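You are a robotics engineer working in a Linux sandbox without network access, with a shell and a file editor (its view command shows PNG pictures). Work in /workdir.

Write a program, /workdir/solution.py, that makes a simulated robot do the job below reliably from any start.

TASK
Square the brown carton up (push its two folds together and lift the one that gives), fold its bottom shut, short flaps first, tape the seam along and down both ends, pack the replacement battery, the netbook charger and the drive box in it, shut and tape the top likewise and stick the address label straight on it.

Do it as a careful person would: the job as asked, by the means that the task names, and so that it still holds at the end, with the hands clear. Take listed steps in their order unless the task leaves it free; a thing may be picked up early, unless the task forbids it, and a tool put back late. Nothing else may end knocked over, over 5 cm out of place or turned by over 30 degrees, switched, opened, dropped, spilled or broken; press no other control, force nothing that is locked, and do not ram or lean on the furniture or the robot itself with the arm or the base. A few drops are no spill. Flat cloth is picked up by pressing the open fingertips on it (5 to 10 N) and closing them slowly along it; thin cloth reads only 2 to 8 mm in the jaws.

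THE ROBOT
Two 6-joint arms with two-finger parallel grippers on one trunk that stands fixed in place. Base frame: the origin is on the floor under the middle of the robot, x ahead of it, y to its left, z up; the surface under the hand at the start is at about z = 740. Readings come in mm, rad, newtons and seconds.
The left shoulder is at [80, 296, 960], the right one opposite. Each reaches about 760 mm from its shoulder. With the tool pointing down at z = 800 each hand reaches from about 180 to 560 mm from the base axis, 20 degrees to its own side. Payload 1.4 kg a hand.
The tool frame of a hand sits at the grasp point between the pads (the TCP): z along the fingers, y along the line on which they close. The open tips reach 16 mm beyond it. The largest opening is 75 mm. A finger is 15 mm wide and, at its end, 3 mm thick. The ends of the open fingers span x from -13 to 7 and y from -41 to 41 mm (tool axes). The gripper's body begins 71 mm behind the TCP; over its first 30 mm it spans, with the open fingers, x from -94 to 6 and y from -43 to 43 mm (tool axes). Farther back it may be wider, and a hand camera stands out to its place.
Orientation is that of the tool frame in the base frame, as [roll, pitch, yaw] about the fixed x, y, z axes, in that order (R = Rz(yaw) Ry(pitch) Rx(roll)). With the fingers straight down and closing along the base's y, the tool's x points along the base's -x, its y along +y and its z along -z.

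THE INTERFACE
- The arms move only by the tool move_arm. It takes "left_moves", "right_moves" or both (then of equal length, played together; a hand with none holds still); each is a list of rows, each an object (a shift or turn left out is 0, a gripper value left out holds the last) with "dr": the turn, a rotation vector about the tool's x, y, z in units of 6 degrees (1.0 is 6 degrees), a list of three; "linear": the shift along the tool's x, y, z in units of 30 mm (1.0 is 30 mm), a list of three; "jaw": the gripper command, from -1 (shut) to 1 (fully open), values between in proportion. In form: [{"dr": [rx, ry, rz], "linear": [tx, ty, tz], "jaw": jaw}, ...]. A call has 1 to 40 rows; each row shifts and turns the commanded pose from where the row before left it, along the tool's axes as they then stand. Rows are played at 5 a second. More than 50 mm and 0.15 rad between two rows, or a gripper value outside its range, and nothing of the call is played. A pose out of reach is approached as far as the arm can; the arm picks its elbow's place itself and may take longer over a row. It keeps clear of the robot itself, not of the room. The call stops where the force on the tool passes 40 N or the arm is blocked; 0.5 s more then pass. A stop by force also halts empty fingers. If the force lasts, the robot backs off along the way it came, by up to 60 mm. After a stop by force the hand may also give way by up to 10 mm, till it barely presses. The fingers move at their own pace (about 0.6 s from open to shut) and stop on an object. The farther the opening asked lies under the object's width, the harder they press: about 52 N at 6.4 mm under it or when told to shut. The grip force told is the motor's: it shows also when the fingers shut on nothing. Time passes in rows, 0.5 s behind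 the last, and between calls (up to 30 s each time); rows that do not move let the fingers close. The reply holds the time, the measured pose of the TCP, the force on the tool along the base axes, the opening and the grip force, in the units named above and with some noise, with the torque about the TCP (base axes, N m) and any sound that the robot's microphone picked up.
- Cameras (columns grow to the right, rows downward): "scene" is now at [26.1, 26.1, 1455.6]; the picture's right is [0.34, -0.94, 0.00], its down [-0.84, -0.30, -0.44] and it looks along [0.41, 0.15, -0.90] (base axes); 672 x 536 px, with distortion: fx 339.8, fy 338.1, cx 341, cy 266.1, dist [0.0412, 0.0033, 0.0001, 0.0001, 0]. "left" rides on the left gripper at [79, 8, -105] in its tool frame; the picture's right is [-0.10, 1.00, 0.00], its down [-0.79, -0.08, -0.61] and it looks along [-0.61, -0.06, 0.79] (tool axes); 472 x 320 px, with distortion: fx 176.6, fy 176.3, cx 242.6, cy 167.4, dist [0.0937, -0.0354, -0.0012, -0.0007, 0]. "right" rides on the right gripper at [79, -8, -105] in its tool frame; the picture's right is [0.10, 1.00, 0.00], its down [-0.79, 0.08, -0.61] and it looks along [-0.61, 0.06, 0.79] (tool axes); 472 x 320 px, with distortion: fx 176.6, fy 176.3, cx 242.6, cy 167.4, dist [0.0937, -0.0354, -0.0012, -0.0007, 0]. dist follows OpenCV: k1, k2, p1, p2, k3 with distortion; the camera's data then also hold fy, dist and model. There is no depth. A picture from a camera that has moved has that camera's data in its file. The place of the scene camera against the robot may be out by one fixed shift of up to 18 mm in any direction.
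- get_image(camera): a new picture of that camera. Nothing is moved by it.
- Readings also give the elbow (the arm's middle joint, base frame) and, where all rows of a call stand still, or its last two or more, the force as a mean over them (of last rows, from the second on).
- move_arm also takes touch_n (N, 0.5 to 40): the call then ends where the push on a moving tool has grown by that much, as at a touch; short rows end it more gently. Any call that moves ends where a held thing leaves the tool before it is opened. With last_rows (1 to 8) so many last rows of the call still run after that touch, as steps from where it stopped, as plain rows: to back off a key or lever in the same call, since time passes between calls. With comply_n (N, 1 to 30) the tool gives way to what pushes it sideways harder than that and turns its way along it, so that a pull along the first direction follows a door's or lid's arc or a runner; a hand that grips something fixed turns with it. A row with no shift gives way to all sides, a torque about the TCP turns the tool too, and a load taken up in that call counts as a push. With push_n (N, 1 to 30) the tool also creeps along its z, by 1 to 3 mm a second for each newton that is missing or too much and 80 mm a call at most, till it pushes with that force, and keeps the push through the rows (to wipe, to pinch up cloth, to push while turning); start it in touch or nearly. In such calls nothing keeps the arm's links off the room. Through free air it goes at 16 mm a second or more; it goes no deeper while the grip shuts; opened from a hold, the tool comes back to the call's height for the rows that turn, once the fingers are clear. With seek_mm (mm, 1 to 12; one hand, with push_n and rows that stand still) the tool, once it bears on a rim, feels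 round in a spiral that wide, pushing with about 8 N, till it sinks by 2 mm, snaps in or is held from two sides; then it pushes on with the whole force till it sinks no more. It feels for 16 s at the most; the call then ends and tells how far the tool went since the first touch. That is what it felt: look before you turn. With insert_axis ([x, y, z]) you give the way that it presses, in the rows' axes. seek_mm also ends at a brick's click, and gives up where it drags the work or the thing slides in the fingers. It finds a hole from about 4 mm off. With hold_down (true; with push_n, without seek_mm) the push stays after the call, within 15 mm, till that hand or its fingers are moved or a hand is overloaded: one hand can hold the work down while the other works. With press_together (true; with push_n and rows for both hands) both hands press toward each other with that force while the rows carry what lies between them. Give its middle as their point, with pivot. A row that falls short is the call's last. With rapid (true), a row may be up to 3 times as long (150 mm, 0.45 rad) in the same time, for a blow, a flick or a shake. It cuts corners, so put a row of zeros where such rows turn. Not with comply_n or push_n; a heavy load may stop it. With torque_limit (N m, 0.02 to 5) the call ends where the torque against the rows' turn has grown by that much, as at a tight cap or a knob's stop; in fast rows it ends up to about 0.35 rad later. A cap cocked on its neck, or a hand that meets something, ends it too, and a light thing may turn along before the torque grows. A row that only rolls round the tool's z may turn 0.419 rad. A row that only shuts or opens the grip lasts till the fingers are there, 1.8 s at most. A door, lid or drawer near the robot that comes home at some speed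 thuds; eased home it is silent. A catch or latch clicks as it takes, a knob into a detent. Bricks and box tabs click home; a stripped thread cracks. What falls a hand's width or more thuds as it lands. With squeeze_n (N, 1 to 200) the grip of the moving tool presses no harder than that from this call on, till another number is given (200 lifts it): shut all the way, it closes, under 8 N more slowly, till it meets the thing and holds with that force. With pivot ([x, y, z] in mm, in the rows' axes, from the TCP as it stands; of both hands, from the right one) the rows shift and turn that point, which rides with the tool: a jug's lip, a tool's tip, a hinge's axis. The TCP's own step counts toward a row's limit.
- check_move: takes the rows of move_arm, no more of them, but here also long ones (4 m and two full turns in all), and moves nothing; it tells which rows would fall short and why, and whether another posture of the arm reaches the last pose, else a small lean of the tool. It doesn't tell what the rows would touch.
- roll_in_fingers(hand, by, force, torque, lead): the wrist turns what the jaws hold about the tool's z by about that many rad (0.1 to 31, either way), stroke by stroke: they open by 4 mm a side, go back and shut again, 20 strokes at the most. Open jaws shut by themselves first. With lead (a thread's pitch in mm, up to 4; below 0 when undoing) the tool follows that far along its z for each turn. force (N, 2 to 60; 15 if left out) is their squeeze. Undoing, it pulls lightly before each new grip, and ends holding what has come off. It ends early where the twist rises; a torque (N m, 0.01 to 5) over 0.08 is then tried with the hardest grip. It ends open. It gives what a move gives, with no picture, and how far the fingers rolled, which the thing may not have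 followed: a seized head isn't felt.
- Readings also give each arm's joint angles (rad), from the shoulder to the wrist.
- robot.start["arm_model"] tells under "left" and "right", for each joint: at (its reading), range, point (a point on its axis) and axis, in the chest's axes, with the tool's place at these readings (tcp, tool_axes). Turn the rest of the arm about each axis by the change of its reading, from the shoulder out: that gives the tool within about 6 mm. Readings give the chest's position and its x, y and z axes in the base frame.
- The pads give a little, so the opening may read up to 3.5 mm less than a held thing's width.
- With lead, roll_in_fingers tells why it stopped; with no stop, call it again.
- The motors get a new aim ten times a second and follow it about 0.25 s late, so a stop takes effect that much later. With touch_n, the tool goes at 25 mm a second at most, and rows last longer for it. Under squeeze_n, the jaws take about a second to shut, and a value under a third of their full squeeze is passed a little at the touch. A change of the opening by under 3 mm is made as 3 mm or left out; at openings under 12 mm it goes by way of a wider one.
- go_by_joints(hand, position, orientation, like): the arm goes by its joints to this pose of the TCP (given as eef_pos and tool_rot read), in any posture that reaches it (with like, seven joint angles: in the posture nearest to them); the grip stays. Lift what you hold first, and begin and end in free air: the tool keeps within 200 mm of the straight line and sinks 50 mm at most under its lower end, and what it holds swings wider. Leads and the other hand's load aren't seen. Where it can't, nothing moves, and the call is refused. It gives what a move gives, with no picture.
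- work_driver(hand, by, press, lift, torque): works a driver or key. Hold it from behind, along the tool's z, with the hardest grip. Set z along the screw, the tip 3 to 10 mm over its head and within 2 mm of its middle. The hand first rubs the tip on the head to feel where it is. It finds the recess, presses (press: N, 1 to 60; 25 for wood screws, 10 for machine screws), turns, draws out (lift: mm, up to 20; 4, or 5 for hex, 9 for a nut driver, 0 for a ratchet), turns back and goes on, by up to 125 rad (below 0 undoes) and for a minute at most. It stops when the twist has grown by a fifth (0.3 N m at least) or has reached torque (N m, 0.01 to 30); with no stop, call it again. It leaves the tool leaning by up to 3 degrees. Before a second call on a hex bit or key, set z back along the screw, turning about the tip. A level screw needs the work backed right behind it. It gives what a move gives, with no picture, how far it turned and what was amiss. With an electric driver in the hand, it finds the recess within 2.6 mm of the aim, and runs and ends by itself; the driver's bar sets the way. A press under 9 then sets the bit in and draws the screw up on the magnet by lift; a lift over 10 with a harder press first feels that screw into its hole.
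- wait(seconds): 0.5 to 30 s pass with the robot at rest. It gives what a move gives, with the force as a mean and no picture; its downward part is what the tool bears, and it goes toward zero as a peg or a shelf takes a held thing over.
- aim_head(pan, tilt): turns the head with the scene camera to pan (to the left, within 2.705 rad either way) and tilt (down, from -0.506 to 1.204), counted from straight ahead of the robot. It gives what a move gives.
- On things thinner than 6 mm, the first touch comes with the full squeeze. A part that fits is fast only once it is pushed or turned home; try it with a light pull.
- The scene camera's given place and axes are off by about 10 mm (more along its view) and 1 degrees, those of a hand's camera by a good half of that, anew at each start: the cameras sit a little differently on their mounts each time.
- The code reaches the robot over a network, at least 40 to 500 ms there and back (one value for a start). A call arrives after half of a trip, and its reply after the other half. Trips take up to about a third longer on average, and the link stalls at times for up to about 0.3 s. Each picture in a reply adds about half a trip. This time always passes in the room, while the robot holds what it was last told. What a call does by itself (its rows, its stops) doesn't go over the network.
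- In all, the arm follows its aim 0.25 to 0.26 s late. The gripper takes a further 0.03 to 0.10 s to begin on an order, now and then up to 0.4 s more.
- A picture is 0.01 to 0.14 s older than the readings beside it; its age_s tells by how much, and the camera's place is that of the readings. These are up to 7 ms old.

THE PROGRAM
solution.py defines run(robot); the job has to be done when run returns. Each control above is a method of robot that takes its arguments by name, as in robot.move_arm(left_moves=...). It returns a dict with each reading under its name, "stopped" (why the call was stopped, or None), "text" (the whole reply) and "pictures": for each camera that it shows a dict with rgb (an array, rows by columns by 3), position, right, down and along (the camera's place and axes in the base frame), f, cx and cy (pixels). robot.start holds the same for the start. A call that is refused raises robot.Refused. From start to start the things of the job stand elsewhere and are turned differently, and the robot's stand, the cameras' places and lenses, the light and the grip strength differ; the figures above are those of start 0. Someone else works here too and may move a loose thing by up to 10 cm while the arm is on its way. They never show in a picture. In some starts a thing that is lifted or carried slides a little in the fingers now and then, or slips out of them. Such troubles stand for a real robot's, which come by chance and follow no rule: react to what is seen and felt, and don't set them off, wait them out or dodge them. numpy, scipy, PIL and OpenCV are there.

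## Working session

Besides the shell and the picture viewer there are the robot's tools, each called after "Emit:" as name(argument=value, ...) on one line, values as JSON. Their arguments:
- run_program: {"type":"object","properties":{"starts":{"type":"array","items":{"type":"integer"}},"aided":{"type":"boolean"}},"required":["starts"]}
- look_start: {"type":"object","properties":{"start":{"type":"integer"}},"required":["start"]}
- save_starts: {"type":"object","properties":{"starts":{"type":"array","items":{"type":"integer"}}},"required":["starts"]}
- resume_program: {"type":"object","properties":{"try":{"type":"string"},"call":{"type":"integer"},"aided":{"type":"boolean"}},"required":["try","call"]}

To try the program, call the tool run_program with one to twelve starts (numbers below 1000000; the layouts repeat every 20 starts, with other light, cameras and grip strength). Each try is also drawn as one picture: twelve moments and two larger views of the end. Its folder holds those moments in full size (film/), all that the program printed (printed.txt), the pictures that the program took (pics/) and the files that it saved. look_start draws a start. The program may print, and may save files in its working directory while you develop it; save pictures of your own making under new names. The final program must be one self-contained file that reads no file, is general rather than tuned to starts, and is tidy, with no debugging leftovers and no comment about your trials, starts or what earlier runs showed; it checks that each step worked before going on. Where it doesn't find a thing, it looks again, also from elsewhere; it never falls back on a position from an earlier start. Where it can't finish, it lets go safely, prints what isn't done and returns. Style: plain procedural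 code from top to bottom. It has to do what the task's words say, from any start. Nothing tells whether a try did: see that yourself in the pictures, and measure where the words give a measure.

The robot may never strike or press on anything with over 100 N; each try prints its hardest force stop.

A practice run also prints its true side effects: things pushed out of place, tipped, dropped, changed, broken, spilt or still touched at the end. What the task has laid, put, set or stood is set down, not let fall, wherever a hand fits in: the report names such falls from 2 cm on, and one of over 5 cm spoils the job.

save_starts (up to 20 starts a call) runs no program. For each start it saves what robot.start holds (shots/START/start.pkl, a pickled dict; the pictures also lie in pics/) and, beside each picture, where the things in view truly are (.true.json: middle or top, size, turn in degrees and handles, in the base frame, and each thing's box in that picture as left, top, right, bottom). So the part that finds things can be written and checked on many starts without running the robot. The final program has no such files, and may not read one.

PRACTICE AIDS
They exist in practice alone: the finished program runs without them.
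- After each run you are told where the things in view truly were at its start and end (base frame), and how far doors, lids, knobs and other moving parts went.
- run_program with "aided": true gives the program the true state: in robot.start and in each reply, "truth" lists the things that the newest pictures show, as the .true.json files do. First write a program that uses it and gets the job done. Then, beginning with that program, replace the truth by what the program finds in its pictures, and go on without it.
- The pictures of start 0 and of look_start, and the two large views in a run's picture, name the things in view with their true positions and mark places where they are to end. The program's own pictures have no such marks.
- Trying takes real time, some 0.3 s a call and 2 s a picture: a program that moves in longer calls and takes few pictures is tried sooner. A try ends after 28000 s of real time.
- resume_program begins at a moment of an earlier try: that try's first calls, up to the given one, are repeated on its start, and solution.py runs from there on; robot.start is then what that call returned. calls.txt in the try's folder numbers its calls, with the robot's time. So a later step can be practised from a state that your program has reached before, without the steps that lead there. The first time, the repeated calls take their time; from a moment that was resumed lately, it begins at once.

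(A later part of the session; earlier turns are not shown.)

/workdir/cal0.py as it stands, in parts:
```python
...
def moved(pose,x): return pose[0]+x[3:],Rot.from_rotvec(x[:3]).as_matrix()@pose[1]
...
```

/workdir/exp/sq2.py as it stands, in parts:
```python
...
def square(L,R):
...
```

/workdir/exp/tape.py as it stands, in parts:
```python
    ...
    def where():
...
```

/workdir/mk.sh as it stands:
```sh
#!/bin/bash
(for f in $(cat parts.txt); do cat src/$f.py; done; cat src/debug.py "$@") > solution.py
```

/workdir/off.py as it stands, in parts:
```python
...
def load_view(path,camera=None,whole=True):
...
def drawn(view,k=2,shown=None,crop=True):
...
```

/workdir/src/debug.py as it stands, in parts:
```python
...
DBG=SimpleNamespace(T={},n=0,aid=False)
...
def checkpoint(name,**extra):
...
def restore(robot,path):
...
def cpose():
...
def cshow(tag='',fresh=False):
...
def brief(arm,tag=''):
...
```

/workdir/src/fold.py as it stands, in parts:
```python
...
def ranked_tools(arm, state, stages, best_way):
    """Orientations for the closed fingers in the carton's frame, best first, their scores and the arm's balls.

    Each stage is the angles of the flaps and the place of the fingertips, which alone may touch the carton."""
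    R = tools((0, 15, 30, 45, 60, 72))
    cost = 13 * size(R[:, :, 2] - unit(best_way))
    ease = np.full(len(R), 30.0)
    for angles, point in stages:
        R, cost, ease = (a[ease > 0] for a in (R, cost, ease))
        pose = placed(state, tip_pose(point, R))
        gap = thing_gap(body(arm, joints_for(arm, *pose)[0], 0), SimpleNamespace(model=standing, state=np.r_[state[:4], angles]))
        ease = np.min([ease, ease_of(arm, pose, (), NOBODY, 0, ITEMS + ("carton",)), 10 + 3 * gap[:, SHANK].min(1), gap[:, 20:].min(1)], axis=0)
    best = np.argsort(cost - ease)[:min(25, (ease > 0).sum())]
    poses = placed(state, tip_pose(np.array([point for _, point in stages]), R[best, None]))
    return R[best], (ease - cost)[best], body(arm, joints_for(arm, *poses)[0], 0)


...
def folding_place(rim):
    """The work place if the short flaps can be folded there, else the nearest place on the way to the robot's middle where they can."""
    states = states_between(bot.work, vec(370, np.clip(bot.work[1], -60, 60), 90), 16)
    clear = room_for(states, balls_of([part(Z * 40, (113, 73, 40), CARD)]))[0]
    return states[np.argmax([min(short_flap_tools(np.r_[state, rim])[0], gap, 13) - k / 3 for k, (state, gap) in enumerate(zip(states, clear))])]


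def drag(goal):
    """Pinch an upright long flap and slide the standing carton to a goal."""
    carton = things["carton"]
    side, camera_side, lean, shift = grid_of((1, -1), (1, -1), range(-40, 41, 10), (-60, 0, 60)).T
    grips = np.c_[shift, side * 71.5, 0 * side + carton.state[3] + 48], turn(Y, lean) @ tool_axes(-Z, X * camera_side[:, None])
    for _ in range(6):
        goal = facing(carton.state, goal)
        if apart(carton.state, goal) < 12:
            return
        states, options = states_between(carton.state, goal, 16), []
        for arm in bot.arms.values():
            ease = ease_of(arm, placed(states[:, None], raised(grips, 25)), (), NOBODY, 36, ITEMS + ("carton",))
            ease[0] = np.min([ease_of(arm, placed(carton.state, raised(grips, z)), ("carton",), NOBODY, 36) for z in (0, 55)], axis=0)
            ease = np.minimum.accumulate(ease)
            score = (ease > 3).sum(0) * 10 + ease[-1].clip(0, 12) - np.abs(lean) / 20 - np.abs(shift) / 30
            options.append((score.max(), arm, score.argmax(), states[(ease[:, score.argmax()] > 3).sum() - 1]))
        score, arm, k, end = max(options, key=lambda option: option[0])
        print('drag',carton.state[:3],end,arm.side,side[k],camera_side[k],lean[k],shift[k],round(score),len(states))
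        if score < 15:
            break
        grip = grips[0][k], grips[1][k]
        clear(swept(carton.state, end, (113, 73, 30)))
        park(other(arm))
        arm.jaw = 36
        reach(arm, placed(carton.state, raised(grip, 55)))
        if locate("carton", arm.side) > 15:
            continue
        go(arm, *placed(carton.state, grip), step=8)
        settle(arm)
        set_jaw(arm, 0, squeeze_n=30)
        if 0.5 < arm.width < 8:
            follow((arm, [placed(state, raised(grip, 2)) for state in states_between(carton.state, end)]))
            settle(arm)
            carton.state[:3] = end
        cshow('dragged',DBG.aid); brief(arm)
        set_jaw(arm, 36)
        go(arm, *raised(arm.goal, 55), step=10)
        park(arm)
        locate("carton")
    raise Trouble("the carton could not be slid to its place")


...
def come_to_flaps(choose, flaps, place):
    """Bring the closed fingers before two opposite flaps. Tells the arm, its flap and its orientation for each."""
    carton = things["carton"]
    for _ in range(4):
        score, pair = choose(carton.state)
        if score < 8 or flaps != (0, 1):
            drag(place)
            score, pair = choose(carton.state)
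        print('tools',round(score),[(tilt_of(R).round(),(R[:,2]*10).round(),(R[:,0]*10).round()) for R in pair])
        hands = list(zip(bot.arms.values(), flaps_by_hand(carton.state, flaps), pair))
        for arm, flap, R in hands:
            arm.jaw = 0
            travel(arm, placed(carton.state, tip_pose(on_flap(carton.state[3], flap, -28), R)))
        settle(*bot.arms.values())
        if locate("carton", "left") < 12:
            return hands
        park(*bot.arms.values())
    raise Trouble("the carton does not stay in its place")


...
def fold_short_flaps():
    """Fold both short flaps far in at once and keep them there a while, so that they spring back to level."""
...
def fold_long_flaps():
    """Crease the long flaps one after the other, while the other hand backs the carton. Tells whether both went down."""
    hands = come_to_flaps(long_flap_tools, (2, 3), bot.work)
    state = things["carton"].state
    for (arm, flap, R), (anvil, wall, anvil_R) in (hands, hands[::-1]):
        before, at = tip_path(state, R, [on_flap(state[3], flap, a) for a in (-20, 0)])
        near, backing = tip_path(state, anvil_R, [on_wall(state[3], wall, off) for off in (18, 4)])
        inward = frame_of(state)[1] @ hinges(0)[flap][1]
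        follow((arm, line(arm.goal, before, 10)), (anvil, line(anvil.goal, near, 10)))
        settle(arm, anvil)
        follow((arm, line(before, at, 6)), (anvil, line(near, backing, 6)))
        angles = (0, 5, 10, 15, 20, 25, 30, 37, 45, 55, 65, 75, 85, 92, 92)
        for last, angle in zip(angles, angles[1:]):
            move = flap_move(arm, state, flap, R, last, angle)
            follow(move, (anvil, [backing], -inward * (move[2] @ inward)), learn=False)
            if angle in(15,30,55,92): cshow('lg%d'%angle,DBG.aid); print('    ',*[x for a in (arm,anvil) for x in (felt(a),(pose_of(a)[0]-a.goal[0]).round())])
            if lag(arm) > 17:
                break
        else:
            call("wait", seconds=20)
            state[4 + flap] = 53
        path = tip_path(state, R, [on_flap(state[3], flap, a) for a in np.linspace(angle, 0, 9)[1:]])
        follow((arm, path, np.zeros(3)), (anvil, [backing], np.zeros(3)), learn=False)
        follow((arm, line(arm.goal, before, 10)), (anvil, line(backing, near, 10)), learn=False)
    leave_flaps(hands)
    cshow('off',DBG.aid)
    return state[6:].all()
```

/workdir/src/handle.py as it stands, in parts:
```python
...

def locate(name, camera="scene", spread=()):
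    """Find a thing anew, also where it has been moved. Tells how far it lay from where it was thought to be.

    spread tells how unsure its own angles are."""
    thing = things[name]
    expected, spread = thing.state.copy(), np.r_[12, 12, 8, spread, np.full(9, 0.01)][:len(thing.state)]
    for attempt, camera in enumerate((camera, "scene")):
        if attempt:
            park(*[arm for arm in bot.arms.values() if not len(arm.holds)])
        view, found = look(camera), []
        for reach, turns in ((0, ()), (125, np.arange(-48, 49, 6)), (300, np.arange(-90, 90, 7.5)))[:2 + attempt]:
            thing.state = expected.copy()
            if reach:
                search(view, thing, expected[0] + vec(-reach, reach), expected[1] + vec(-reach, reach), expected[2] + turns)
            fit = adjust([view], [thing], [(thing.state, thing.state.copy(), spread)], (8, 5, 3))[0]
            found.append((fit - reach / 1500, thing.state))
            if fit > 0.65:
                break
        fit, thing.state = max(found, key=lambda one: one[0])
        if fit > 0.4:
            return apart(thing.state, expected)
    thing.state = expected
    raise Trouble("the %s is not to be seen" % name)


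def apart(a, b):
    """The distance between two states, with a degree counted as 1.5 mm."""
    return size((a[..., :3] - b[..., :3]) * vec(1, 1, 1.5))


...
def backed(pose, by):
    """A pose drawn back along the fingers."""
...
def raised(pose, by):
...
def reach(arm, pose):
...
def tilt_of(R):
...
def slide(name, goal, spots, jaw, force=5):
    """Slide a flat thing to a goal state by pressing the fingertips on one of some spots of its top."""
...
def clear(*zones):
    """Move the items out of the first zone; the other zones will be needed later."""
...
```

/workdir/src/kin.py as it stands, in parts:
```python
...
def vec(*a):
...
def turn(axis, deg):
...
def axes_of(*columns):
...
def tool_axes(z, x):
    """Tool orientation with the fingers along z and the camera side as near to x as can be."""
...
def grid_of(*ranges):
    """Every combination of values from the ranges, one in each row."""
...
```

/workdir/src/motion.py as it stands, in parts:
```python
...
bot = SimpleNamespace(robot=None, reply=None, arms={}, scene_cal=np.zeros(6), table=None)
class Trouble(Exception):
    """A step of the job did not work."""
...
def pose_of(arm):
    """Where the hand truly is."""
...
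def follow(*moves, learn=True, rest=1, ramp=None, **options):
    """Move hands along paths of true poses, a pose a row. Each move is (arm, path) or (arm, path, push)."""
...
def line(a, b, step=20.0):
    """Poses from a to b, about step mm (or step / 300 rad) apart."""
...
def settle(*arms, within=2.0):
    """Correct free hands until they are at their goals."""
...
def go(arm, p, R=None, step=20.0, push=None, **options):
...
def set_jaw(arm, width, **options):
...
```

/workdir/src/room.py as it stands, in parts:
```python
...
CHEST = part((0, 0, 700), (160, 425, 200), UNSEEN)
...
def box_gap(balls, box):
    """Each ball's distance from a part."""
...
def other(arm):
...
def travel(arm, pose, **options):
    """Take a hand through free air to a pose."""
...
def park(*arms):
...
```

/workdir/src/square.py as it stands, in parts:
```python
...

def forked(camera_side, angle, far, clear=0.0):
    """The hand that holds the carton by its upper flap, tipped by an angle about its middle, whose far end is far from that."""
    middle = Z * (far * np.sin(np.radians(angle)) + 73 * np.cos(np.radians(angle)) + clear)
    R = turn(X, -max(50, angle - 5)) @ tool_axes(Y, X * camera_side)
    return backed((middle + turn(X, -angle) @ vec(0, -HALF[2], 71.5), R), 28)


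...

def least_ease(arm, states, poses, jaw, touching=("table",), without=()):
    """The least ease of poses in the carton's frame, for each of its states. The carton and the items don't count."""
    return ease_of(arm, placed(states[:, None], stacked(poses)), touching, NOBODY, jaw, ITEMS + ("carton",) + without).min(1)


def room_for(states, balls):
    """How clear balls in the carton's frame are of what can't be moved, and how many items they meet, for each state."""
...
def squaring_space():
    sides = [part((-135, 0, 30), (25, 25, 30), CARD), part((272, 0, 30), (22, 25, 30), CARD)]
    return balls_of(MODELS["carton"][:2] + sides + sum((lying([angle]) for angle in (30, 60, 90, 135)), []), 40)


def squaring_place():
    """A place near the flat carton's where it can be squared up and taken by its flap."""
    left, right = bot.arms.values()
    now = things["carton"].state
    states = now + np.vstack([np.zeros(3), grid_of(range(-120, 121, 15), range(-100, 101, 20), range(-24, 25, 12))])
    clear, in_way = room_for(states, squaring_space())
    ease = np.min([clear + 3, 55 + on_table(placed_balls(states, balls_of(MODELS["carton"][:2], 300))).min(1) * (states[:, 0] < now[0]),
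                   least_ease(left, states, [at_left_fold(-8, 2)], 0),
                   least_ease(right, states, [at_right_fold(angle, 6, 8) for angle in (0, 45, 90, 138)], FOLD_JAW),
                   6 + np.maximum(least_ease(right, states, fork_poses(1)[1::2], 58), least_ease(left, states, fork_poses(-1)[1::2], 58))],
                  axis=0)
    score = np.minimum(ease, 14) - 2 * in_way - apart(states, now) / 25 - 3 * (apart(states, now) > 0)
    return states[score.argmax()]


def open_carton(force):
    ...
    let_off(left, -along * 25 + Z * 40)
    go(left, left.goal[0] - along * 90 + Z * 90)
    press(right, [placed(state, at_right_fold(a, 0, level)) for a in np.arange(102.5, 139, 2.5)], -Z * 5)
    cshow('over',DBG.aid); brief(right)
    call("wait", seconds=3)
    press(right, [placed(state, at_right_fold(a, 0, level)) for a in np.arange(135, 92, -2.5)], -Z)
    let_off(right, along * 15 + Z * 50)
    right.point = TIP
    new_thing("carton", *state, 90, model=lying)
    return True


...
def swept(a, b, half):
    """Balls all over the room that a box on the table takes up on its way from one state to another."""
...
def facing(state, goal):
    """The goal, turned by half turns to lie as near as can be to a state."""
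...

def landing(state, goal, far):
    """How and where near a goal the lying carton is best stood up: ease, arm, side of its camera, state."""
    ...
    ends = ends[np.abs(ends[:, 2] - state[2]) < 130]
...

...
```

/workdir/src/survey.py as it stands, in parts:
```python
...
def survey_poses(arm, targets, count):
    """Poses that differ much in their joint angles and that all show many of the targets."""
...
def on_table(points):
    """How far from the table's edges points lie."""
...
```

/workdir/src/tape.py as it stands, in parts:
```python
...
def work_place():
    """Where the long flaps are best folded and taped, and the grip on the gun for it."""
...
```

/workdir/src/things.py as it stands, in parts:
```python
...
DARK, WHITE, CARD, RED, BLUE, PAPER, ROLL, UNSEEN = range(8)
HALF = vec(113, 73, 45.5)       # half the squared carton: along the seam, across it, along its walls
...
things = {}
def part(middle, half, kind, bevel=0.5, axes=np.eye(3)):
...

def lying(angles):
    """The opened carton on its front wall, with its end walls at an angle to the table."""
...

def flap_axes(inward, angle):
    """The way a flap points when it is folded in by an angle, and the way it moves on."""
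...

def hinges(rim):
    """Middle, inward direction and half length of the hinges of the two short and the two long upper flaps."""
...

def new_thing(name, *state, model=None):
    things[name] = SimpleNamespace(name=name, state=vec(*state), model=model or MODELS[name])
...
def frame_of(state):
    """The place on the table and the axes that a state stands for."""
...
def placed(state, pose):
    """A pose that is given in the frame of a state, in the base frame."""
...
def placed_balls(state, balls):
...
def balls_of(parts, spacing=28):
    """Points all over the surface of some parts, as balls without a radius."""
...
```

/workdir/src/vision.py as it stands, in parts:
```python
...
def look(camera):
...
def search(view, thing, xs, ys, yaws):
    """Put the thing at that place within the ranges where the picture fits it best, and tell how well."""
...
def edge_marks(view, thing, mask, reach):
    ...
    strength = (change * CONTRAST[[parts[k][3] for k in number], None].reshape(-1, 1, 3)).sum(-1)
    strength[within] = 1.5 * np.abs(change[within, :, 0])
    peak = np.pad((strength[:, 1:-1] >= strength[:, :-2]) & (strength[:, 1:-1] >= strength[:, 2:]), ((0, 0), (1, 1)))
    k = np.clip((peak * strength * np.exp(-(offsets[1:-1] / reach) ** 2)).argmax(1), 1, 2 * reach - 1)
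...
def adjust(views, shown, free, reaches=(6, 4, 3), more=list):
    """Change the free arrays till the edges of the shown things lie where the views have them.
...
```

View /workdir/tmp/v.png

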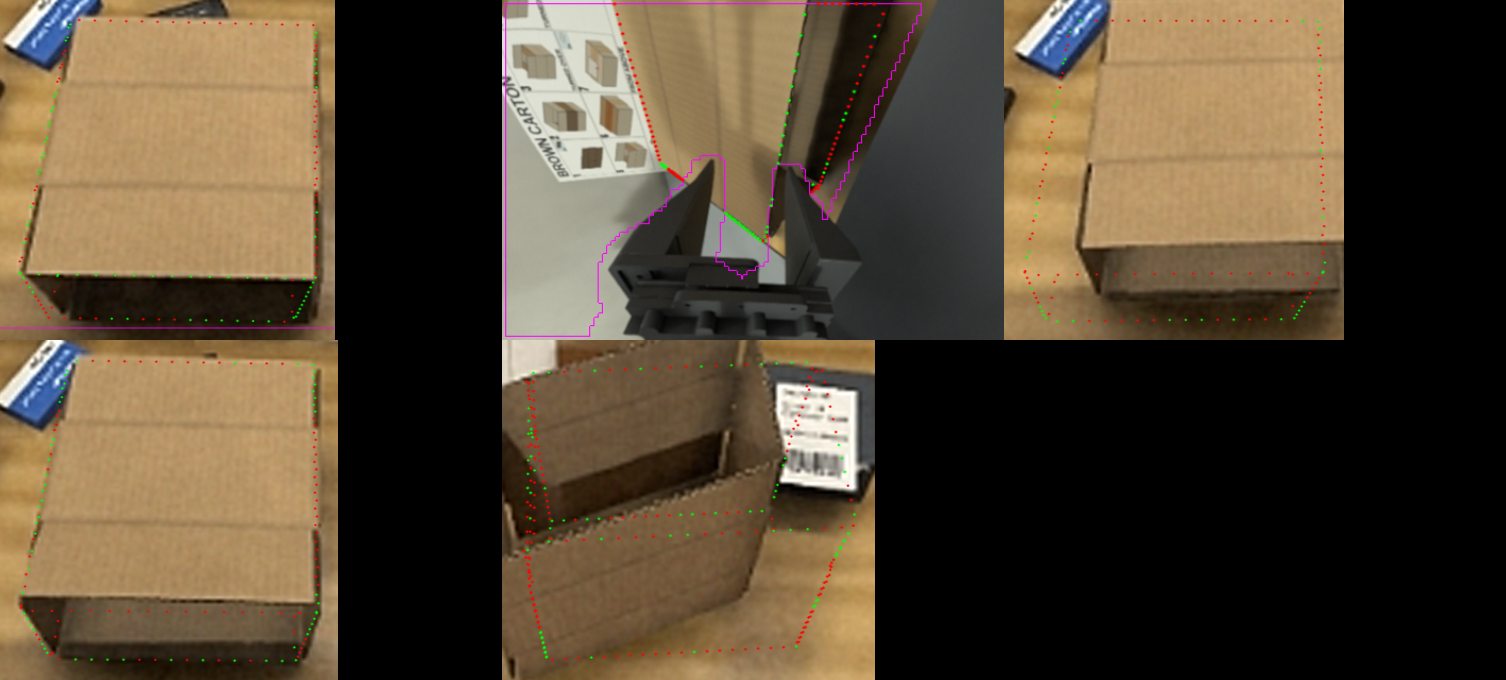

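```bash
cd /workdir && python - <<'EOF'
s=open('src/things.py').read()
s=s[:s.index('def lying(')]+s[s.index('def flap_axes'):]
old=s[s.index('def hinges('):s.index('def new_thing')]
new='''DIM = vec(4, 111.5, 71.5, 67, 108, 72, 71, 70, 113)


def hinges(rim):
    """Middle and inward direction of the hinges of the two short and the two long upper flaps."""
    return [(Z * (rim - DIM[0]) - way * DIM[1], way, 0) for way in (X, -X)] + [(Z * rim - way * DIM[2], way, 0) for way in (Y, -Y)]


def standing(state):
    """The opened carton on end: state is the height of its rim, the angles of its upper flaps and its skew."""
    rim, skew, parts = state[0], turn(Z, -state[5]), []
    for k, (hinge, inward, _) in enumerate(hinges(rim)):
        hinge, inward = (hinge, skew @ inward) if k < 2 else (skew @ hinge, inward)
        wall = 2 * (hinge[2] - rim + HALF[2])
        panels = [(hinge, *flap_axes(inward, state[1 + k]), DIM[5 + k // 2], DIM[3 + k // 2]), (hinge, -Z, inward, wall, DIM[7 + k // 2]),
                  (hinge - Z * wall, -Z, inward, DIM[5 + k // 2], DIM[3 + k // 2])]
        parts += [part(start + along * length / 2, (length / 2, half, 1.5), CARD, axes=axes_of(along, np.cross(face, along), face))
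                  for start, along, face, length, half in panels[:2 + int(rim > 120)]]
    return parts


def lying(state):
    """The same carton on its side, with the flaps of its state toward -y and the middle of its lowest wall as its place."""
    shift, over = turn(Z, -state[5]) @ Y * 71.5 + Y * 1.5 - Z * (state[0] - HALF[2]), turn(X, 90)
    return [(over @ (middle + shift), over @ axes, *rest) for middle, axes, *rest in standing(state)]


'''
s=s.replace(old,new)
open('src/things.py','w').write(s)
s=open('src/vision.py').read()
s=s.replace('''    strength[within] = 1.5 * np.abs(change[within, :, 0])
''','''    card = np.array([parts[k][3] == CARD for k in number], bool)
    strength[card] = np.maximum(strength[card] * ~within[card, None], 1.3 * np.abs(change[card, :, 0]))
''')
open('src/vision.py','w').write(s)

s=open('src/square.py').read()
s=s.replace("lying([angle]) for angle in (30, 60, 90, 135)","lying([161, 0, 0, 0, 0, skew]) for skew in (60, 30, 0, -45)")
s=s.replace('new_thing("carton", *state, 90, model=lying)','new_thing("carton", *state, 161, 0, 0, 0, 0, 0, model=lying)')
old=s[s.index('def forked('):s.index('def least_ease')]
new='''def pinching(camera_side, hinge, angle):
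    """The hand that holds a long flap whose hinge is at a place, with the fingers at an angle down from +y."""
    return backed((hinge, turn(X, -angle) @ tool_axes(Y, X * camera_side)), 28)


def fork_poses(camera_side, rim):
    """The hand before the lying carton's upper flap, with its jaws round it, shut on it, and on its way up."""
    R = pinching(camera_side, Z, 50)[1]
    around = vec(0, -HALF[2] - 11, 149.5) - 16 * R[:, 2] - 29 * turn(X, -50) @ Z, R
    rising = [vec(0, 20 * u - HALF[2], 149 + u * (np.hypot(rim, 146) - 132)) for u in np.linspace(0, 1, 11)]
    return [backed(around, 45), around] + [pinching(camera_side, hinge, 50) for hinge in rising]


def landing_poses(camera_side, rim):
    """The hand that sets the hanging carton on an edge and brings it upright about this edge, in its frame then."""
    arc = [pinching(camera_side, vec(0, -73, 0) + turn(X, 90 - angle) @ vec(0, 144.5, rim), min(angle + 25, 93)) for angle in np.linspace(55, 90, 9)]
    return [raised(arc[0], 20), raised(arc[0], 10)] + arc


def carry_poses(camera_side, rim, start, goal):
    first, last = placed(start, fork_poses(camera_side, rim)[-1]), placed(goal, landing_poses(camera_side, rim)[0])
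    return line(first, last, 10)


'''
s=s.replace(old,new)
s=s.replace("fork_poses(1)[1::2]","fork_poses(1, 161)[1::3]").replace("fork_poses(-1)[1::2]","fork_poses(-1, 161)[1::3]")
old=s[s.index('def landing(state'):]
new='''def landing(state, goal, rim):
    """How and where near a goal the lying carton is best stood up: ease, arm, side of its camera, state."""
    ends = np.r_[goal[:2], facing(state, goal)[2]] + grid_of(range(-165, 1, 15), range(-120, 201, 20), range(-180, 181, 15))
    ends = ends[np.abs(ends[:, 2] - state[2]) < 130]
    footprint = balls_of([part(Z * 30, (113, 73, 30), CARD)], 60)
    room = np.minimum(room_for(ends, footprint)[0], on_table(placed_balls(ends, footprint)).min(1) - 5)
    room = np.minimum(room, room_for((ends + state) / 2, balls_of([part(Z * 60, (113, 100, 35), CARD)], 60))[0])
    off = apart(ends, facing(ends, goal))
    options = []
    for arm in bot.arms.values():
        for camera_side in (1, -1):
            poses = landing_poses(camera_side, rim)[::5]
            ease = np.minimum(room, least_ease(arm, state[None], fork_poses(camera_side, rim), 58) + 8)
            ease = np.minimum(ease, least_ease(arm, ends, poses + [backed(poses[-1], 55)], 24))
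            ease = np.minimum(ease, least_ease(arm, (ends + state) / 2, poses[:1], 24))
            score = np.minimum(ease, 12) - off / 30 - 2 * (off > 0) - np.abs(ends[:, 2] - state[2]) / 60
            options.append((score.max(), ease[score.argmax()], arm, camera_side, ends[score.argmax()]))
    return max(options, key=lambda option: option[0])[1:]


def forking_place():
    """A place near the lying carton's where its upper flap is in easy reach."""
    now = things["carton"].state
    states = now[:3] + grid_of(range(-120, 121, 20), range(-120, 121, 20), range(-45, 46, 15))
    ease = np.max([least_ease(arm, states, fork_poses(camera_side, now[3])[::3], 58) for arm in bot.arms.values() for camera_side in (1, -1)], axis=0)
    ease = np.minimum(ease, room_for(states, balls_of(lying(now[3:]), 60))[0])
    return states[np.argmax(np.minimum(ease, 12) - apart(states, now) / 25)]


def stand_up(goal):
    """Take the lying carton by its upper flap and stand it near a goal with this flap on top. Tells whether it worked."""
    carton = things["carton"]
    rim = carton.state[3]
    for _ in range(4):
        ease, arm, camera_side, end = landing(carton.state[:3], goal, rim)
        print('landing',ease,arm.side,camera_side,end)
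        if ease < 2:
            slide("carton", forking_place(), [vec(x, 0, 146) for x in (-40, 0, 40)], 75, 3)
            continue
        clear(swept(carton.state, end, (113, 110, 30)))
        above, around, shut, *rising = fork_poses(camera_side, rim)
        park(other(arm))
        arm.jaw = 58
        reach(arm, placed(carton.state, above))
        if still_there("carton"):
            break
    else:
        raise Trouble("the lying carton's flap is out of reach")
    state = carton.state[:3] + np.r_[frame_of(carton.state)[1][:2, 0] * 143 * np.sin(np.radians(carton.state[8])), 0]
    go(arm, *placed(state, above), step=8)
    go(arm, *placed(state, around), step=8)
    settle(arm)
    arm.jaw = 0
    follow((arm, line(arm.goal, placed(state, shut), 5)), ramp=58, learn=False, squeeze_n=30)
    set_jaw(arm, 0)
    cshow('shut',DBG.aid); print(arm.width)
    rising = [placed(state, pose) for pose in rising] if 0.5 < arm.width < 20 else []
    follow((arm, [arm.goal] + rising), learn=False)
    cshow('risen',DBG.aid); print(arm.width)
    if not 0.5 < arm.width < 8:
        follow((arm, rising[::-1] + [placed(state, shut)]), learn=False)
        set_jaw(arm, 58)
        go(arm, *placed(state, above), step=8, learn=False)
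        return False
    follow((arm, carry_poses(camera_side, rim, state, end)))
    settle(arm)
    cshow('hang',DBG.aid)
    follow((arm, [placed(end, pose) for pose in landing_poses(camera_side, rim)]), learn=False, rest=3)
    cshow('down',DBG.aid); brief(arm)
    set_jaw(arm, 30)
    go(arm, *backed(pose_of(arm), 55), step=10)
    new_thing("carton", *end, rim, 0, 0, 0, 0, 0, model=standing)
    return True
'''
s=s.replace(old,new)
open('src/square.py','w').write(s)
s=open('src/fold.py').read()
s=s.replace("np.r_[state[:4], angles]","np.r_[state[:4], angles, 0]").replace('if locate("carton", "left") < 12:','if still_there("carton"):').replace('''        if locate("carton", arm.side) > 15:
            continue''','''        if not still_there("carton"):
            continue''').replace("state[6:].all()","state[6:8].all()")
open('src/fold.py','w').write(s)
EOF
cat > t17.py <<'EOF'
exec(open('off.py').read())
ims=[]
for f in sys.argv[1:]:
    v=load_view('runs/'+f+'.pkl'); t=things['carton']
    for x in v.truth or []: DBG.T[x['name']]=x
    if len(t.state)==4: t.state=np.r_[t.state[:3],161,0,0,0,0,0]
    if len(t.state)==8: t.state=np.r_[404,-1,-68,161,0,0,0,0,17]
    s0=t.state.copy()
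    fit=adjust([v],[t],[(t.state,t.state.copy(),np.r_[12,12,8,.01,3,3,8,8,3])],(8,5,3)); 
    print(f[-14:],s0[:3],t.state,np.round(fit[0],2),end=' '); cshow()
    im=drawn(v,4 if v.camera=='scene' else 1,[t],v.camera=='scene'); ims.append(cv2.resize(im,None,fx=450/im.shape[0],fy=450/im.shape[0],interpolation=cv2.INTER_AREA))
w=max(i.shape[1] for i in ims); ims=[np.pad(i,((0,0),(0,w-i.shape[1]),(0,0))) for i in ims]
while len(ims)%3: ims.append(ims[0]*0)
cv2.imwrite('tmp/v.png',np.vstack([np.hstack(ims[i:i+3]) for i in range(0,len(ims),3)]))
EOF
python t17.py 049_start33/v169_scene 048_start33/v189_scene 047_start33/v201_scene
```

```text
t33/v169_scene [337.3  92.4 -91. ] [333.   75.2 -91.2 161.   -0.7   3.6  -1.5   5.2  -0.2] 0.71 #169  c [330.  70. 814.] front [330.0, 69.0] -92.0 n [100.  -3.  -0.] lw:90
t33/v189_scene [335.   88.8 -90.2] [355.9  76.7 -90.5 161.   -2.6  -0.   -6.5  -9.8   1.2] 0.63 #189  c [351.  71. 814.] front [351.0, 74.0] -92.0 n [100.  -4.  -0.] bbf:-16 lw:90
t33/v201_scene [404  -1 -68] [404   0 -68 161   0   0   0   0  17] 0.58 #201  c [404.  -1. 856.] front [332.0, -8.0] -68.0 n [  -0.   -0. -100.] lw:73
```

View /workdir/tmp/v.png

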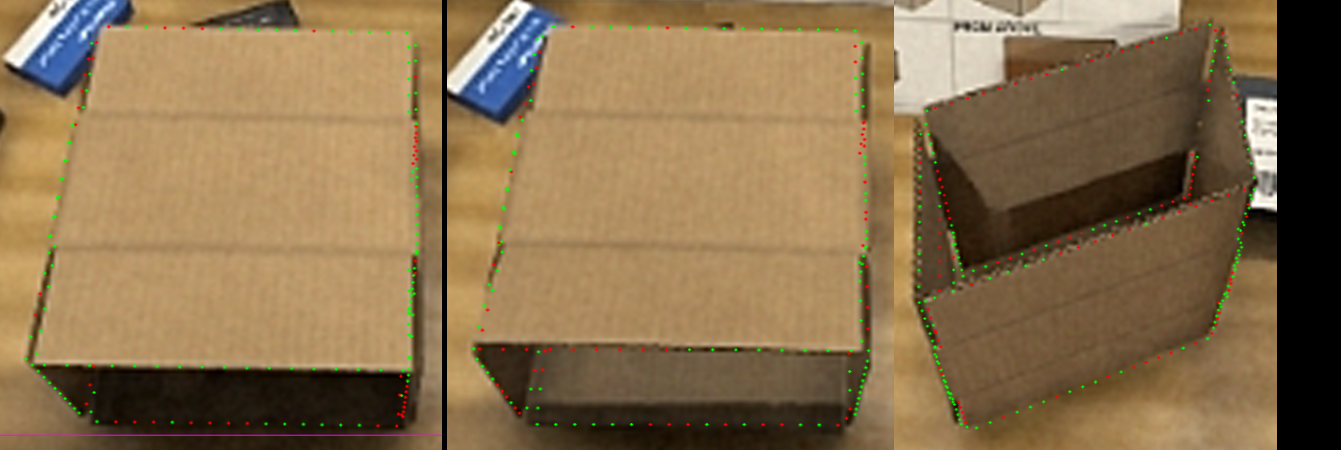

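```bash
cd /workdir && python - <<'EOF'
s=open('src/handle.py').read()
old=s[s.index('def locate('):s.index('def apart(')]
new='''def refit(view, thing, widest):
    """Fit a thing to a view, looking for it farther and farther off. Tells the share of its edges that fit."""
    expected, found = thing.state.copy(), []
    spread = vec(12, 12, 8, 0.01, 4, 4, 8, 8, 3)[:len(expected)]
    for reach, turns in ((0, ()), (35, np.arange(-20, 21, 4)), (125, np.arange(-48, 49, 6)), (300, np.arange(-90, 90, 7.5))):
        if reach <= widest and (not found or max(fit for fit, _ in found) < 0.64):
            thing.state = expected.copy()
            if reach:
                search(view, thing, expected[0] + vec(-reach, reach), expected[1] + vec(-reach, reach), expected[2] + turns)
            fit = adjust([view], [thing], [(thing.state, thing.state.copy(), spread)], (8, 5, 3))[0]
            found.append((fit - min(apart(thing.state, expected), 120) / 1500, thing.state))
    fit, thing.state = max(found, key=lambda one: one[0])
    print('   fit',thing.name,view.camera,[round(f,2) for f,_ in found],thing.state)
    if fit < 0.42:
        thing.state = expected
    return fit


def locate(name, camera="scene"):
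    """Find a thing anew, also where it has been moved. Tells how far it lay from where it was thought to be."""
    thing = things[name]
    expected = thing.state.copy()
    if camera == "scene" or refit(look(camera), thing, 125) < 0.42:
        park(*[arm for arm in bot.arms.values() if not len(arm.holds)])
        if refit(look("scene"), thing, 300) < 0.42:
            raise Trouble("the %s is not to be seen" % name)
        if camera != "scene":
            return np.inf
    return apart(thing.state, expected)


def still_there(name):
    """Whether a thing is where it was, as far as it shows past the arms. If not, it is found anew."""
    thing = things[name]
    expected = thing.state.copy()
    refit(look("scene"), thing, 125)
    if apart(thing.state, expected) < 12:
        thing.state = expected
        return True
    locate(name)
    return False


'''
s=s.replace(old,new)
open('src/handle.py','w').write(s)
s=open('src/fold.py').read()
s=s.replace('''    grips = np.c_[shift, side * 71.5, 0 * side + carton.state[3] + 48], turn(Y, lean) @ tool_axes(-Z, X * camera_side[:, None])
    for _ in range(6):
''','''    for _ in range(6):
        inset = 48 * np.sin(np.radians(carton.state[np.where(side > 0, 7, 6)]))
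        grips = np.c_[shift, side * (71.5 - inset), 0 * side + carton.state[3] + 48], turn(Y, lean) @ tool_axes(-Z, X * camera_side[:, None])
''').replace('''        park(arm)
        locate("carton")''','''        locate("carton")''').replace('state[6:8].all()','state[6:8].min() > 40').replace('''        park(*bot.arms.values())
    raise Trouble("the carton does not stay''','''    raise Trouble("the carton does not stay''').replace("np.r_[state, rim])[0], gap","np.r_[state, rim])[0], gap")
open('src/fold.py','w').write(s)
EOF
cat > exp/f4.py <<'EOF'
def views(tag):
    tg=placed_balls(things['carton'].state,balls_of([part(Z*things['carton'].state[3]*.7,(113,73,things['carton'].state[3]*.7),CARD)],300))[:,:3]
    for a in bot.arms.values():
        for pose in survey_poses(a,tg,2): travel(a,pose); look(a.side)
        park(a)
def run(robot):
    L,R,_=restore(robot,'047_start33/ck_c'); DBG.aid=True
    things['carton'].state=np.r_[things['carton'].state[:3],161,0,0,0,0,0]
    bot.work,bot.grip=work_place()
    locate('carton')
    assert stand_up(folding_place(161)); locate('carton'); cshow('up',True); checkpoint('d')
    views('up')
    assert fold_short_flaps(); locate('carton'); checkpoint('e')
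    print(fold_long_flaps()); locate('carton'); cshow('creased',True); checkpoint('f')
EOF
./mk.sh exp/f4.py && python -c "import solution"
```

```text
(no output)
```

Emit:
resume_program(try="047_start33", call=165, aided=true)

```text
start 33: the program crashed; ended at 578 s after 80 calls; force stops 0; side effects: none; picture: runs/050_start33/film.png
truly, at the start (base frame, mm): brown carton middle [249.0, 105.0, 742.0], turned -74.0 degrees; replacement battery middle [371.0, 323.0, 749.0], turned 168.0 degrees; brown carton inside top [211.0, 94.0, 813.0], turned -74.0 degrees; netbook charger middle [498.0, 48.0, 754.0], turned 109.0 degrees; drive box middle [516.0, 206.0, 751.0], turned 175.0 degrees; address label middle [506.0, -178.0, 815.0], turned -98.0 degrees; brown carton back wall middle [287.0, -30.0, 751.0], turned to 178.0 degrees (shut 90.0, open 0.0); brown carton back bottom flap middle [209.0, -52.0, 751.0], turned to 0.0 degrees (shut 90.0, open 0.0); brown carton back top flap middle [366.0, -8.0, 751.0], turned to 0.0 degrees (shut 90.0, open 0.0); brown carton left top flap middle [313.0, 165.0, 748.0], turned to 0.0 degrees (shut 90.0, open 0.0); brown carton front bottom flap middle [171.0, 83.0, 742.0], turned to 0.0 degrees (shut 90.0, open 0.0); brown carton left wall middle [238.0, 143.0, 748.0], turned to 2.0 degrees (shut 90.0, open 0.0); brown carton front top flap middle [328.0, 127.0, 742.0], turned to 0.0 degrees (shut 90.0, open 0.0); brown carton left bottom flap middle [164.0, 122.0, 748.0], turned to 0.0 degrees (shut 90.0, open 0.0); label feeder middle [531.0, -182.0, 777.0], turned -98.0 degrees; red tape gun middle [460.0, -357.0, 769.0], turned 2.0 degrees
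truly, at the end (base frame, mm): brown carton middle [358.0, 113.0, 742.0], turned -90.0 degrees; replacement battery middle [371.0, 323.0, 749.0], turned 168.0 degrees; netbook charger middle [538.0, 93.0, 754.0], turned 98.0 degrees; drive box middle [534.0, 241.0, 751.0], turned 150.0 degrees; address label middle [506.0, -178.0, 815.0], turned -98.0 degrees; brown carton back bottom flap middle [284.0, 117.0, 907.0], turned to -37.6 degrees (shut 90.0, open 0.0); brown carton back wall middle [358.0, 117.0, 885.0], turned to 88.4 degrees (shut 90.0, open 0.0); brown carton left bottom flap middle [281.0, 227.0, 814.0], turned to 0.0 degrees (shut 90.0, open 0.0); brown carton right bottom flap middle [280.0, 2.0, 814.0], turned to -1.3 degrees (shut 90.0, open 0.0); brown carton back top flap middle [439.0, 116.0, 886.0], turned to -0.8 degrees (shut 90.0, open 0.0); brown carton right wall middle [358.0, 3.0, 814.0], turned to 91.6 degrees (shut 90.0, open 0.0); brown carton left wall middle [359.0, 227.0, 814.0], turned to 91.6 degrees (shut 90.0, open 0.0); brown carton right top flap middle [435.0, 2.0, 814.0], turned to -1.2 degrees (shut 90.0, open 0.0); brown carton left top flap middle [436.0, 226.0, 814.0], turned to 1.2 degrees (shut 90.0, open 0.0); brown carton front bottom flap middle [277.0, 113.0, 743.0], turned to 1.4 degrees (shut 90.0, open 0.0); label feeder middle [531.0, -182.0, 777.0], turned -98.0 degrees
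truly, parts that move: brown carton back wall turns from 90 (shut) to 0 (open) degrees: 178 at the start, 45 to 178 on the way, 88.4 at the end; brown carton back bottom flap turns from 90 (shut) to 0 (open) degrees: 0 at the start, -76 to 0.7 on the way, -37.6 at the end; brown carton back top flap turns from 90 (shut) to 0 (open) degrees: 0 at the start, -1.9 to 0 on the way, -0.8 at the end; brown carton left top flap turns from 90 (shut) to 0 (open) degrees: 0 at the start, 0 to 5 on the way, 1.2 at the end; brown carton front bottom flap turns from 90 (shut) to 0 (open) degrees: 0 at the start, 0 to 2.4 on the way, 1.4 at the end; brown carton left wall turns from 90 (shut) to 0 (open) degrees: 2 at the start, 2 to 135 on the way, 91.6 at the end; brown carton front top flap turns from 90 (shut) to 0 (open) degrees: 0 at the start, 0 to 7.4 on the way, 1.1 at the end; brown carton left bottom flap turns from 90 (shut) to 0 (open) degrees: 0 at the start, 0 to 0 on the way, 0 at the end
.68)] [335.   73.3 -92.  161.   -1.6   4.9  -1.7   7.3  -0.7]
#184 shut c [342.  72. 814.] front [330.0, 69.0] -92.0 n [100.  -1.  -2.] bbf:-41 lw:94
3.4
#186 risen c [316.  73. 856.] front [283.0, 73.0] -91.0 n [ 89.  -2. -46.] bbf:-24 lw:90
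2.7
#192 hang c [288. 128. 876.] front [271.0, 96.0] -90.0 n [ 96.   1. -28.] bbf:-61 lw:119
#194 down c [364. 111. 824.] front [345.0, 61.0] -89.0 n [ 93.   1. -37.] bbf:-76 ftf:7 ltf:5 lw:135
    l p [351.2 162.3 938.6] err [-28.    2.2   9.7] [0.  6.  0.7] felt [ 4.5  1.4 -5.3] w 2.9
   fit carton scene [np.float64(0.26), np.float64(0.28), np.float64(0.51), np.float64(0.5)] [320.2 113.8 -90.3 161.    9.4  -2.2  -0.9  -4.1  -3. ]
#200 up c [397. 122. 827.] front [365.0, 112.0] -91.0 n [ 94.  -0. -34.] bbf:-41 ftf:3 lw:97
== checkpoint d call 200
tools 27 [(np.float64(30.0), array([ 5.,  0., -9.]), array([-9.,  0., -5.])), (np.float64(30.0), array([-5.,  0., -9.]), array([ 9., -0., -5.]))]
   fit carton scene [np.float64(0.6), np.float64(0.54), np.float64(0.3)] [319.8 115.3 -90.  161.   13.9 -11.1  -0.4  -0.8  -1. ]
#226 sh20 c [365. 114. 814.] front [365.0, 112.0] -91.0 n [100.  -2.  -0.] bbf:-37 lw:91
     [-0.3 -0.8 -0.1] [ 0. -2. -1.] [-0.4  0.6 -0.5] [0. 6. 1.]
#229 sh40 c [365. 114. 814.] front [365.0, 112.0] -91.0 n [100.  -2.  -0.] bbf:-37 lw:91
     [-0.3 -1.2 -0.8] [-1. -4. -0.] [-0.   0.3 -0.9] [-3.  6. -1.]
#232 sh60 c [365. 114. 814.] front [365.0, 112.0] -91.0 n [100.  -2.  -0.] bbf:-37 lw:91
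     [-0.1  0.  -1. ] [ 0. -2. -1.] [-0.2  0.  -0.5] [-2. -0. -4.]
#235 sh80 c [365. 114. 814.] front [365.0, 112.0] -91.0 n [100.  -2.  -0.] bbf:-37 lw:91
     [-0.2 -0.  -0.8] [-0.  2. -2.] [ 0.  -0.1 -0.4] [-3. -1. -3.]
#238 sh100 c [365. 116. 814.] front [365.0, 112.0] -91.0 n [100.  -2.  -0.] bbf:-37 lw:92
     [-0.3 -0.  -3.1] [4. 1. 2.] [-0.1  0.8 -3.3] [ 0. -0.  3.]
#241 sh120 c [365. 120. 814.] front [365.0, 112.0] -91.0 n [100.  -2.  -0.] bbf:-37 lw:96
     [  2.9  -3.7 -22.6] [ 2.  7. 14.] [  1.4   1.2 -13. ] [ 3. 10. 19.]
#245 off c [358. 115. 814.] front [358.0, 113.0] -90.0 n [100.  -0.  -0.] bbf:-37 lw:91
Traceback (most recent call last):
  File "solution.py", line 1732, in run
    assert fold_short_flaps(); locate('carton'); checkpoint('e')
           ~~~~~~~~~~~~~~~~^^
AssertionError
```

```bash
cd /workdir
python - <<'EOF'
s=open('src/square.py').read()
old=s[s.index('def fork_poses('):s.index('def carry_poses')]
new='''def fork_poses(camera_side, rim):
    """The hand before the lying carton's upper flap, with its jaws round it, closing as the carton tilts, and high up."""
    R = pinching(camera_side, Z, 50)[1]

    def upper_tip(hinge, angle, jaw, above):
        return hinge + turn(X, -angle) @ vec(0, -11, above) - 16 * R[:, 2] - jaw / 2 * turn(X, -50) @ Z, R

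    hinges_up = [vec(0, 1.8 * a - HALF[2], (turn(X, -a) @ vec(0, -rim, 144.5))[2]) for a in np.linspace(0, 28, 13)]
    closing = [upper_tip(hinge, np.interp(k, [0, 12], [12, 50]), np.interp(k, [0, 12], [40, 3]), 1.5) for k, hinge in enumerate(hinges_up)]
    around = upper_tip(hinges_up[0], 0, 58, 5)
    return [backed(around, 45), around] + closing + [pinching(camera_side, vec(0, 10, np.hypot(rim, 146) + 16), 58)]


def landing_poses(camera_side, rim):
    """The hand that sets the hanging carton on an edge and brings it upright about this edge, in its frame then."""
    arc = [pinching(camera_side, vec(0, -73, 0) + turn(X, 90 - angle) @ vec(0, 144.5, rim), min(angle + 22, 93)) for angle in np.linspace(62, 90, 8)]
    return [raised(arc[0], 22), raised(arc[0], 14), raised(arc[0], 6)] + arc


'''
s=s.replace(old,new)
s=s.replace('''    off = apart(ends, facing(ends, goal))
''','''    room = np.minimum(room, box_gap(placed_balls(ends, np.array([(-113, -135, 150, 0), (113, -135, 150, 0)])), CHEST).min(1))
    off = apart(ends, facing(ends, goal))
''')
s=s.replace("above, around, shut, *rising = fork_poses(camera_side, rim)","above, around, *closing, high = fork_poses(camera_side, rim)")
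old=s[s.index('    arm.jaw = 0\n    follow((arm, line(arm.goal, placed(state, shut)'):s.index('    follow((arm, carry_poses(')]
new='''    closing = [placed(state, pose) for pose in closing]
    arm.jaw = 40
    follow((arm, line(arm.goal, closing[0], 3)), ramp=58, learn=False, squeeze_n=200)
    cshow('touch',DBG.aid); print(arm.width)
    arm.jaw = 0
    follow((arm, closing[1:]), ramp=40, learn=False, rest=3)
    cshow('shut',DBG.aid); print(arm.width)
    if not 1 < arm.width < 8:
        arm.jaw = 58
        follow((arm, closing[::-1] + line(placed(state, around), placed(state, above), 8)), learn=False)
        return False
    go(arm, *placed(state, high), step=6)
    cshow('high',DBG.aid)
'''
s=s.replace(old,new)
open('src/square.py','w').write(s)
s=open('src/handle.py').read()
s=s.replace("[round(f,2) for f,_ in found]","*['%.2f'%f for f,_ in found]")
open('src/handle.py','w').write(s)
s=open('src/fold.py').read()
s=s.replace("[(tilt_of(R).round(),(R[:,2]*10).round(),(R[:,0]*10).round()) for R in pair]","*[x for R in pair for x in ((R[:,2]*10).round(),(R[:,0]*10).round())]")
open('src/fold.py','w').write(s)
s=open('exp/f4.py').read()
s=s.replace("checkpoint('d')","checkpoint('d'); assert cpose()[1][2,2]<-.99")
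open('exp/f4.py','w').write(s)
EOF
./mk.sh exp/f4.py && python -c "import solution"
```

```text
(no output)
```

Emit:
resume_program(try="047_start33", call=165, aided=true)

```text
start 33: the program crashed; ended at 726 s after 152 calls; force stops 0; side effects: none; picture: runs/051_start33/film.png
truly, at the start (base frame, mm): brown carton middle [249.0, 105.0, 742.0], turned -74.0 degrees; replacement battery middle [371.0, 323.0, 749.0], turned 168.0 degrees; brown carton inside top [211.0, 94.0, 813.0], turned -74.0 degrees; netbook charger middle [498.0, 48.0, 754.0], turned 109.0 degrees; drive box middle [516.0, 206.0, 751.0], turned 175.0 degrees; address label middle [506.0, -178.0, 815.0], turned -98.0 degrees; brown carton back wall middle [287.0, -30.0, 751.0], turned to 178.0 degrees (shut 90.0, open 0.0); brown carton back bottom flap middle [209.0, -52.0, 751.0], turned to 0.0 degrees (shut 90.0, open 0.0); brown carton back top flap middle [366.0, -8.0, 751.0], turned to 0.0 degrees (shut 90.0, open 0.0); brown carton left top flap middle [313.0, 165.0, 748.0], turned to 0.0 degrees (shut 90.0, open 0.0); brown carton front bottom flap middle [171.0, 83.0, 742.0], turned to 0.0 degrees (shut 90.0, open 0.0); brown carton left wall middle [238.0, 143.0, 748.0], turned to 2.0 degrees (shut 90.0, open 0.0); brown carton front top flap middle [328.0, 127.0, 742.0], turned to 0.0 degrees (shut 90.0, open 0.0); brown carton left bottom flap middle [164.0, 122.0, 748.0], turned to 0.0 degrees (shut 90.0, open 0.0); label feeder middle [531.0, -182.0, 777.0], turned -98.0 degrees; red tape gun middle [460.0, -357.0, 769.0], turned 2.0 degrees
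truly, at the end (base frame, mm): brown carton middle [344.0, -33.0, 856.0], turned 3.0 degrees; brown carton inside top [340.0, 39.0, 896.0], turned 3.0 degrees; netbook charger middle [553.0, 342.0, 754.0], turned 111.0 degrees; drive box middle [326.0, -133.0, 751.0], turned -164.0 degrees; address label middle [506.0, -178.0, 815.0], turned -98.0 degrees; brown carton left bottom flap middle [254.0, 31.0, 934.0], turned to 0.6 degrees (shut 90.0, open 0.0); brown carton right bottom flap middle [476.0, 41.0, 934.0], turned to 1.4 degrees (shut 90.0, open 0.0); brown carton back bottom flap middle [386.0, 108.0, 938.0], turned to -5.6 degrees (shut 90.0, open 0.0); brown carton left wall middle [253.0, 31.0, 856.0], turned to 69.5 degrees (shut 90.0, open 0.0); brown carton front bottom flap middle [344.0, -34.0, 938.0], turned to -1.4 degrees (shut 90.0, open 0.0); brown carton back wall middle [386.0, 104.0, 856.0], turned to 110.5 degrees (shut 90.0, open 0.0); brown carton right wall middle [477.0, 40.0, 856.0], turned to 69.5 degrees (shut 90.0, open 0.0); brown carton left top flap middle [254.0, 31.0, 779.0], turned to 1.1 degrees (shut 90.0, open 0.0); brown carton back top flap middle [386.0, 104.0, 775.0], turned to 0.2 degrees (shut 90.0, open 0.0); brown carton right top flap middle [476.0, 40.0, 779.0], turned to 0.1 degrees (shut 90.0, open 0.0); label feeder middle [531.0, -182.0, 777.0], turned -98.0 degrees
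truly, parts that move: brown carton back wall turns from 90 (shut) to 0 (open) degrees: 178 at the start, 87.3 to 178 on the way, 110.5 at the end; brown carton back bottom flap turns from 90 (shut) to 0 (open) degrees: 0 at the start, -20.5 to 4.5 on the way, -5.6 at the end; brown carton back top flap turns from 90 (shut) to 0 (open) degrees: 0 at the start, 0 to 4.9 on the way, 0.2 at the end; brown carton left top flap turns from 90 (shut) to 0 (open) degrees: 0 at the start, 0 to 1.4 on the way, 1.1 at the end; brown carton front bottom flap turns from 90 (shut) to 0 (open) degrees: 0 at the start, -3.4 to 0.2 on the way, -1.4 at the end; brown carton left wall turns from 90 (shut) to 0 (open) degrees: 2 at the start, 2 to 90.6 on the way, 69.5 at the end; brown carton front top flap turns from 90 (shut) to 0 (open) degrees: 0 at the start, 0 to 4.2 on the way, 0.9 at the end; brown carton left bottom flap turns from 90 (shut) to 0 (open) degrees: 0 at the start, 0 to 5.5 on the way, 0.6 at the end
0.0
   fit drive box left 0.59 0.59 0.57 [533.7 246.4 -27.6]
take drive box left 55.0
   fit drive box left 0.48 0.47 0.40 [ 326.6 -130.6   17.4]
   fit carton scene 0.63 0.66 [334.3  69.6 -90.4 161.    1.4   2.2  -2.5   0.6  -3.5]
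  [244] STOP stopped in row 5 (left hand): the held thing left the tool; the commanded pose is now the measured one
#245 touch c [339.  75. 814.] front [339.0, 72.0] -91.0 n [100.  -2.  -0.] lw:90
40.3
#247 shut c [372.  74. 846.] front [344.0, 75.0] -92.0 n [ 92.  -3. -38.] bbf:-20 lw:90
4.2
#249 high c [345.  77. 866.] front [300.0, 79.0] -92.0 n [ 78.  -3. -63.] bbf:-14 ftf:4 lw:89
#253 hang c [319. 110. 883.] front [284.0, 50.0] -30.0 n [ 12.  22. -97.] bbf:-8 lw:89
#255 down c [356. 164. 864.] front [321.0, 102.0] -30.0 n [ -7. -12. -99.] bbf:4 btf:4 lw:89
    l p [405.2 238.7 950.7] err [ 2.5 -4.5 21.8] [-1.6 -2.9  0.3] felt [ -0.5   1.3 -10.4] w 2.5
   fit carton scene 0.54 0.54 0.54 0.54 [365.9 186.8 -27.8 161.    0.2  -3.2  -1.3  -4.1  -1. ]
#261 up c [362. 171. 856.] front [332.0, 116.0] -27.0 n [  -0.   -0. -100.] bbf:-3 lw:89
== checkpoint d call 261
drag [365.9 186.8 -27.8] [411.3  20.  -30. ] left 1.0 -1.0 -20.0 0.0 141 13
   fit carton scene 0.60 0.60 0.60 [367.4 187.5 -27.8 161.   -0.6  -3.6   0.3  -2.5  -0.7]
#292 dragged c [402.  24. 858.] front [354.0, -29.0] -30.0 n [   1.    1. -100.] lw:78
    l p [449.2  84.9 951.6] err [ 0.5 -0.1  0.6] [-0.1 -0.1  0.1] felt [0. 0. 0.] w 2.7
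   fit carton scene 0.69 [407.4  28.3 -28.7 161.   -2.4  -0.5  -2.   -1.4  11. ]
tools 15 [ 7.  0. -7.] [-7.  0. -7.] [ 0.  5. -9.] [-0. -9. -5.]
   fit carton scene 0.65 [405.6  28.9 -29.4 161.    1.   -0.4  -1.4  -1.7   9.8]
#310 sh20 c [374.  -3. 856.] front [320.0, -49.0] -12.0 n [  -0.   -0. -100.] bbf:-3 lw:51 rbf:8
     [ 2.3 -0.9 -0.4] [ 1. -1.  2.] [-3.   0.7 -1. ] [-4.  0.  1.]
#313 sh40 c [374.  16. 856.] front [308.0, -10.0] -10.0 n [  -0.   -0. -100.] bbf:-8 lbf:4 lw:30 rbf:9
     [ 2.4 -0.8 -1.7] [3. 2. 0.] [-3.1  1.2 -2.5] [-13.  -1.  -8.]
#317 off c [365.  36. 856.] front [344.0, -33.0] 3.0 n [  -0.   -0. -100.] bbf:-5 lw:69
Traceback (most recent call last):
  File "solution.py", line 1739, in run
    assert fold_short_flaps(); locate('carton'); checkpoint('e')
           ~~~~~~~~~~~~~~~~^^
AssertionError
```

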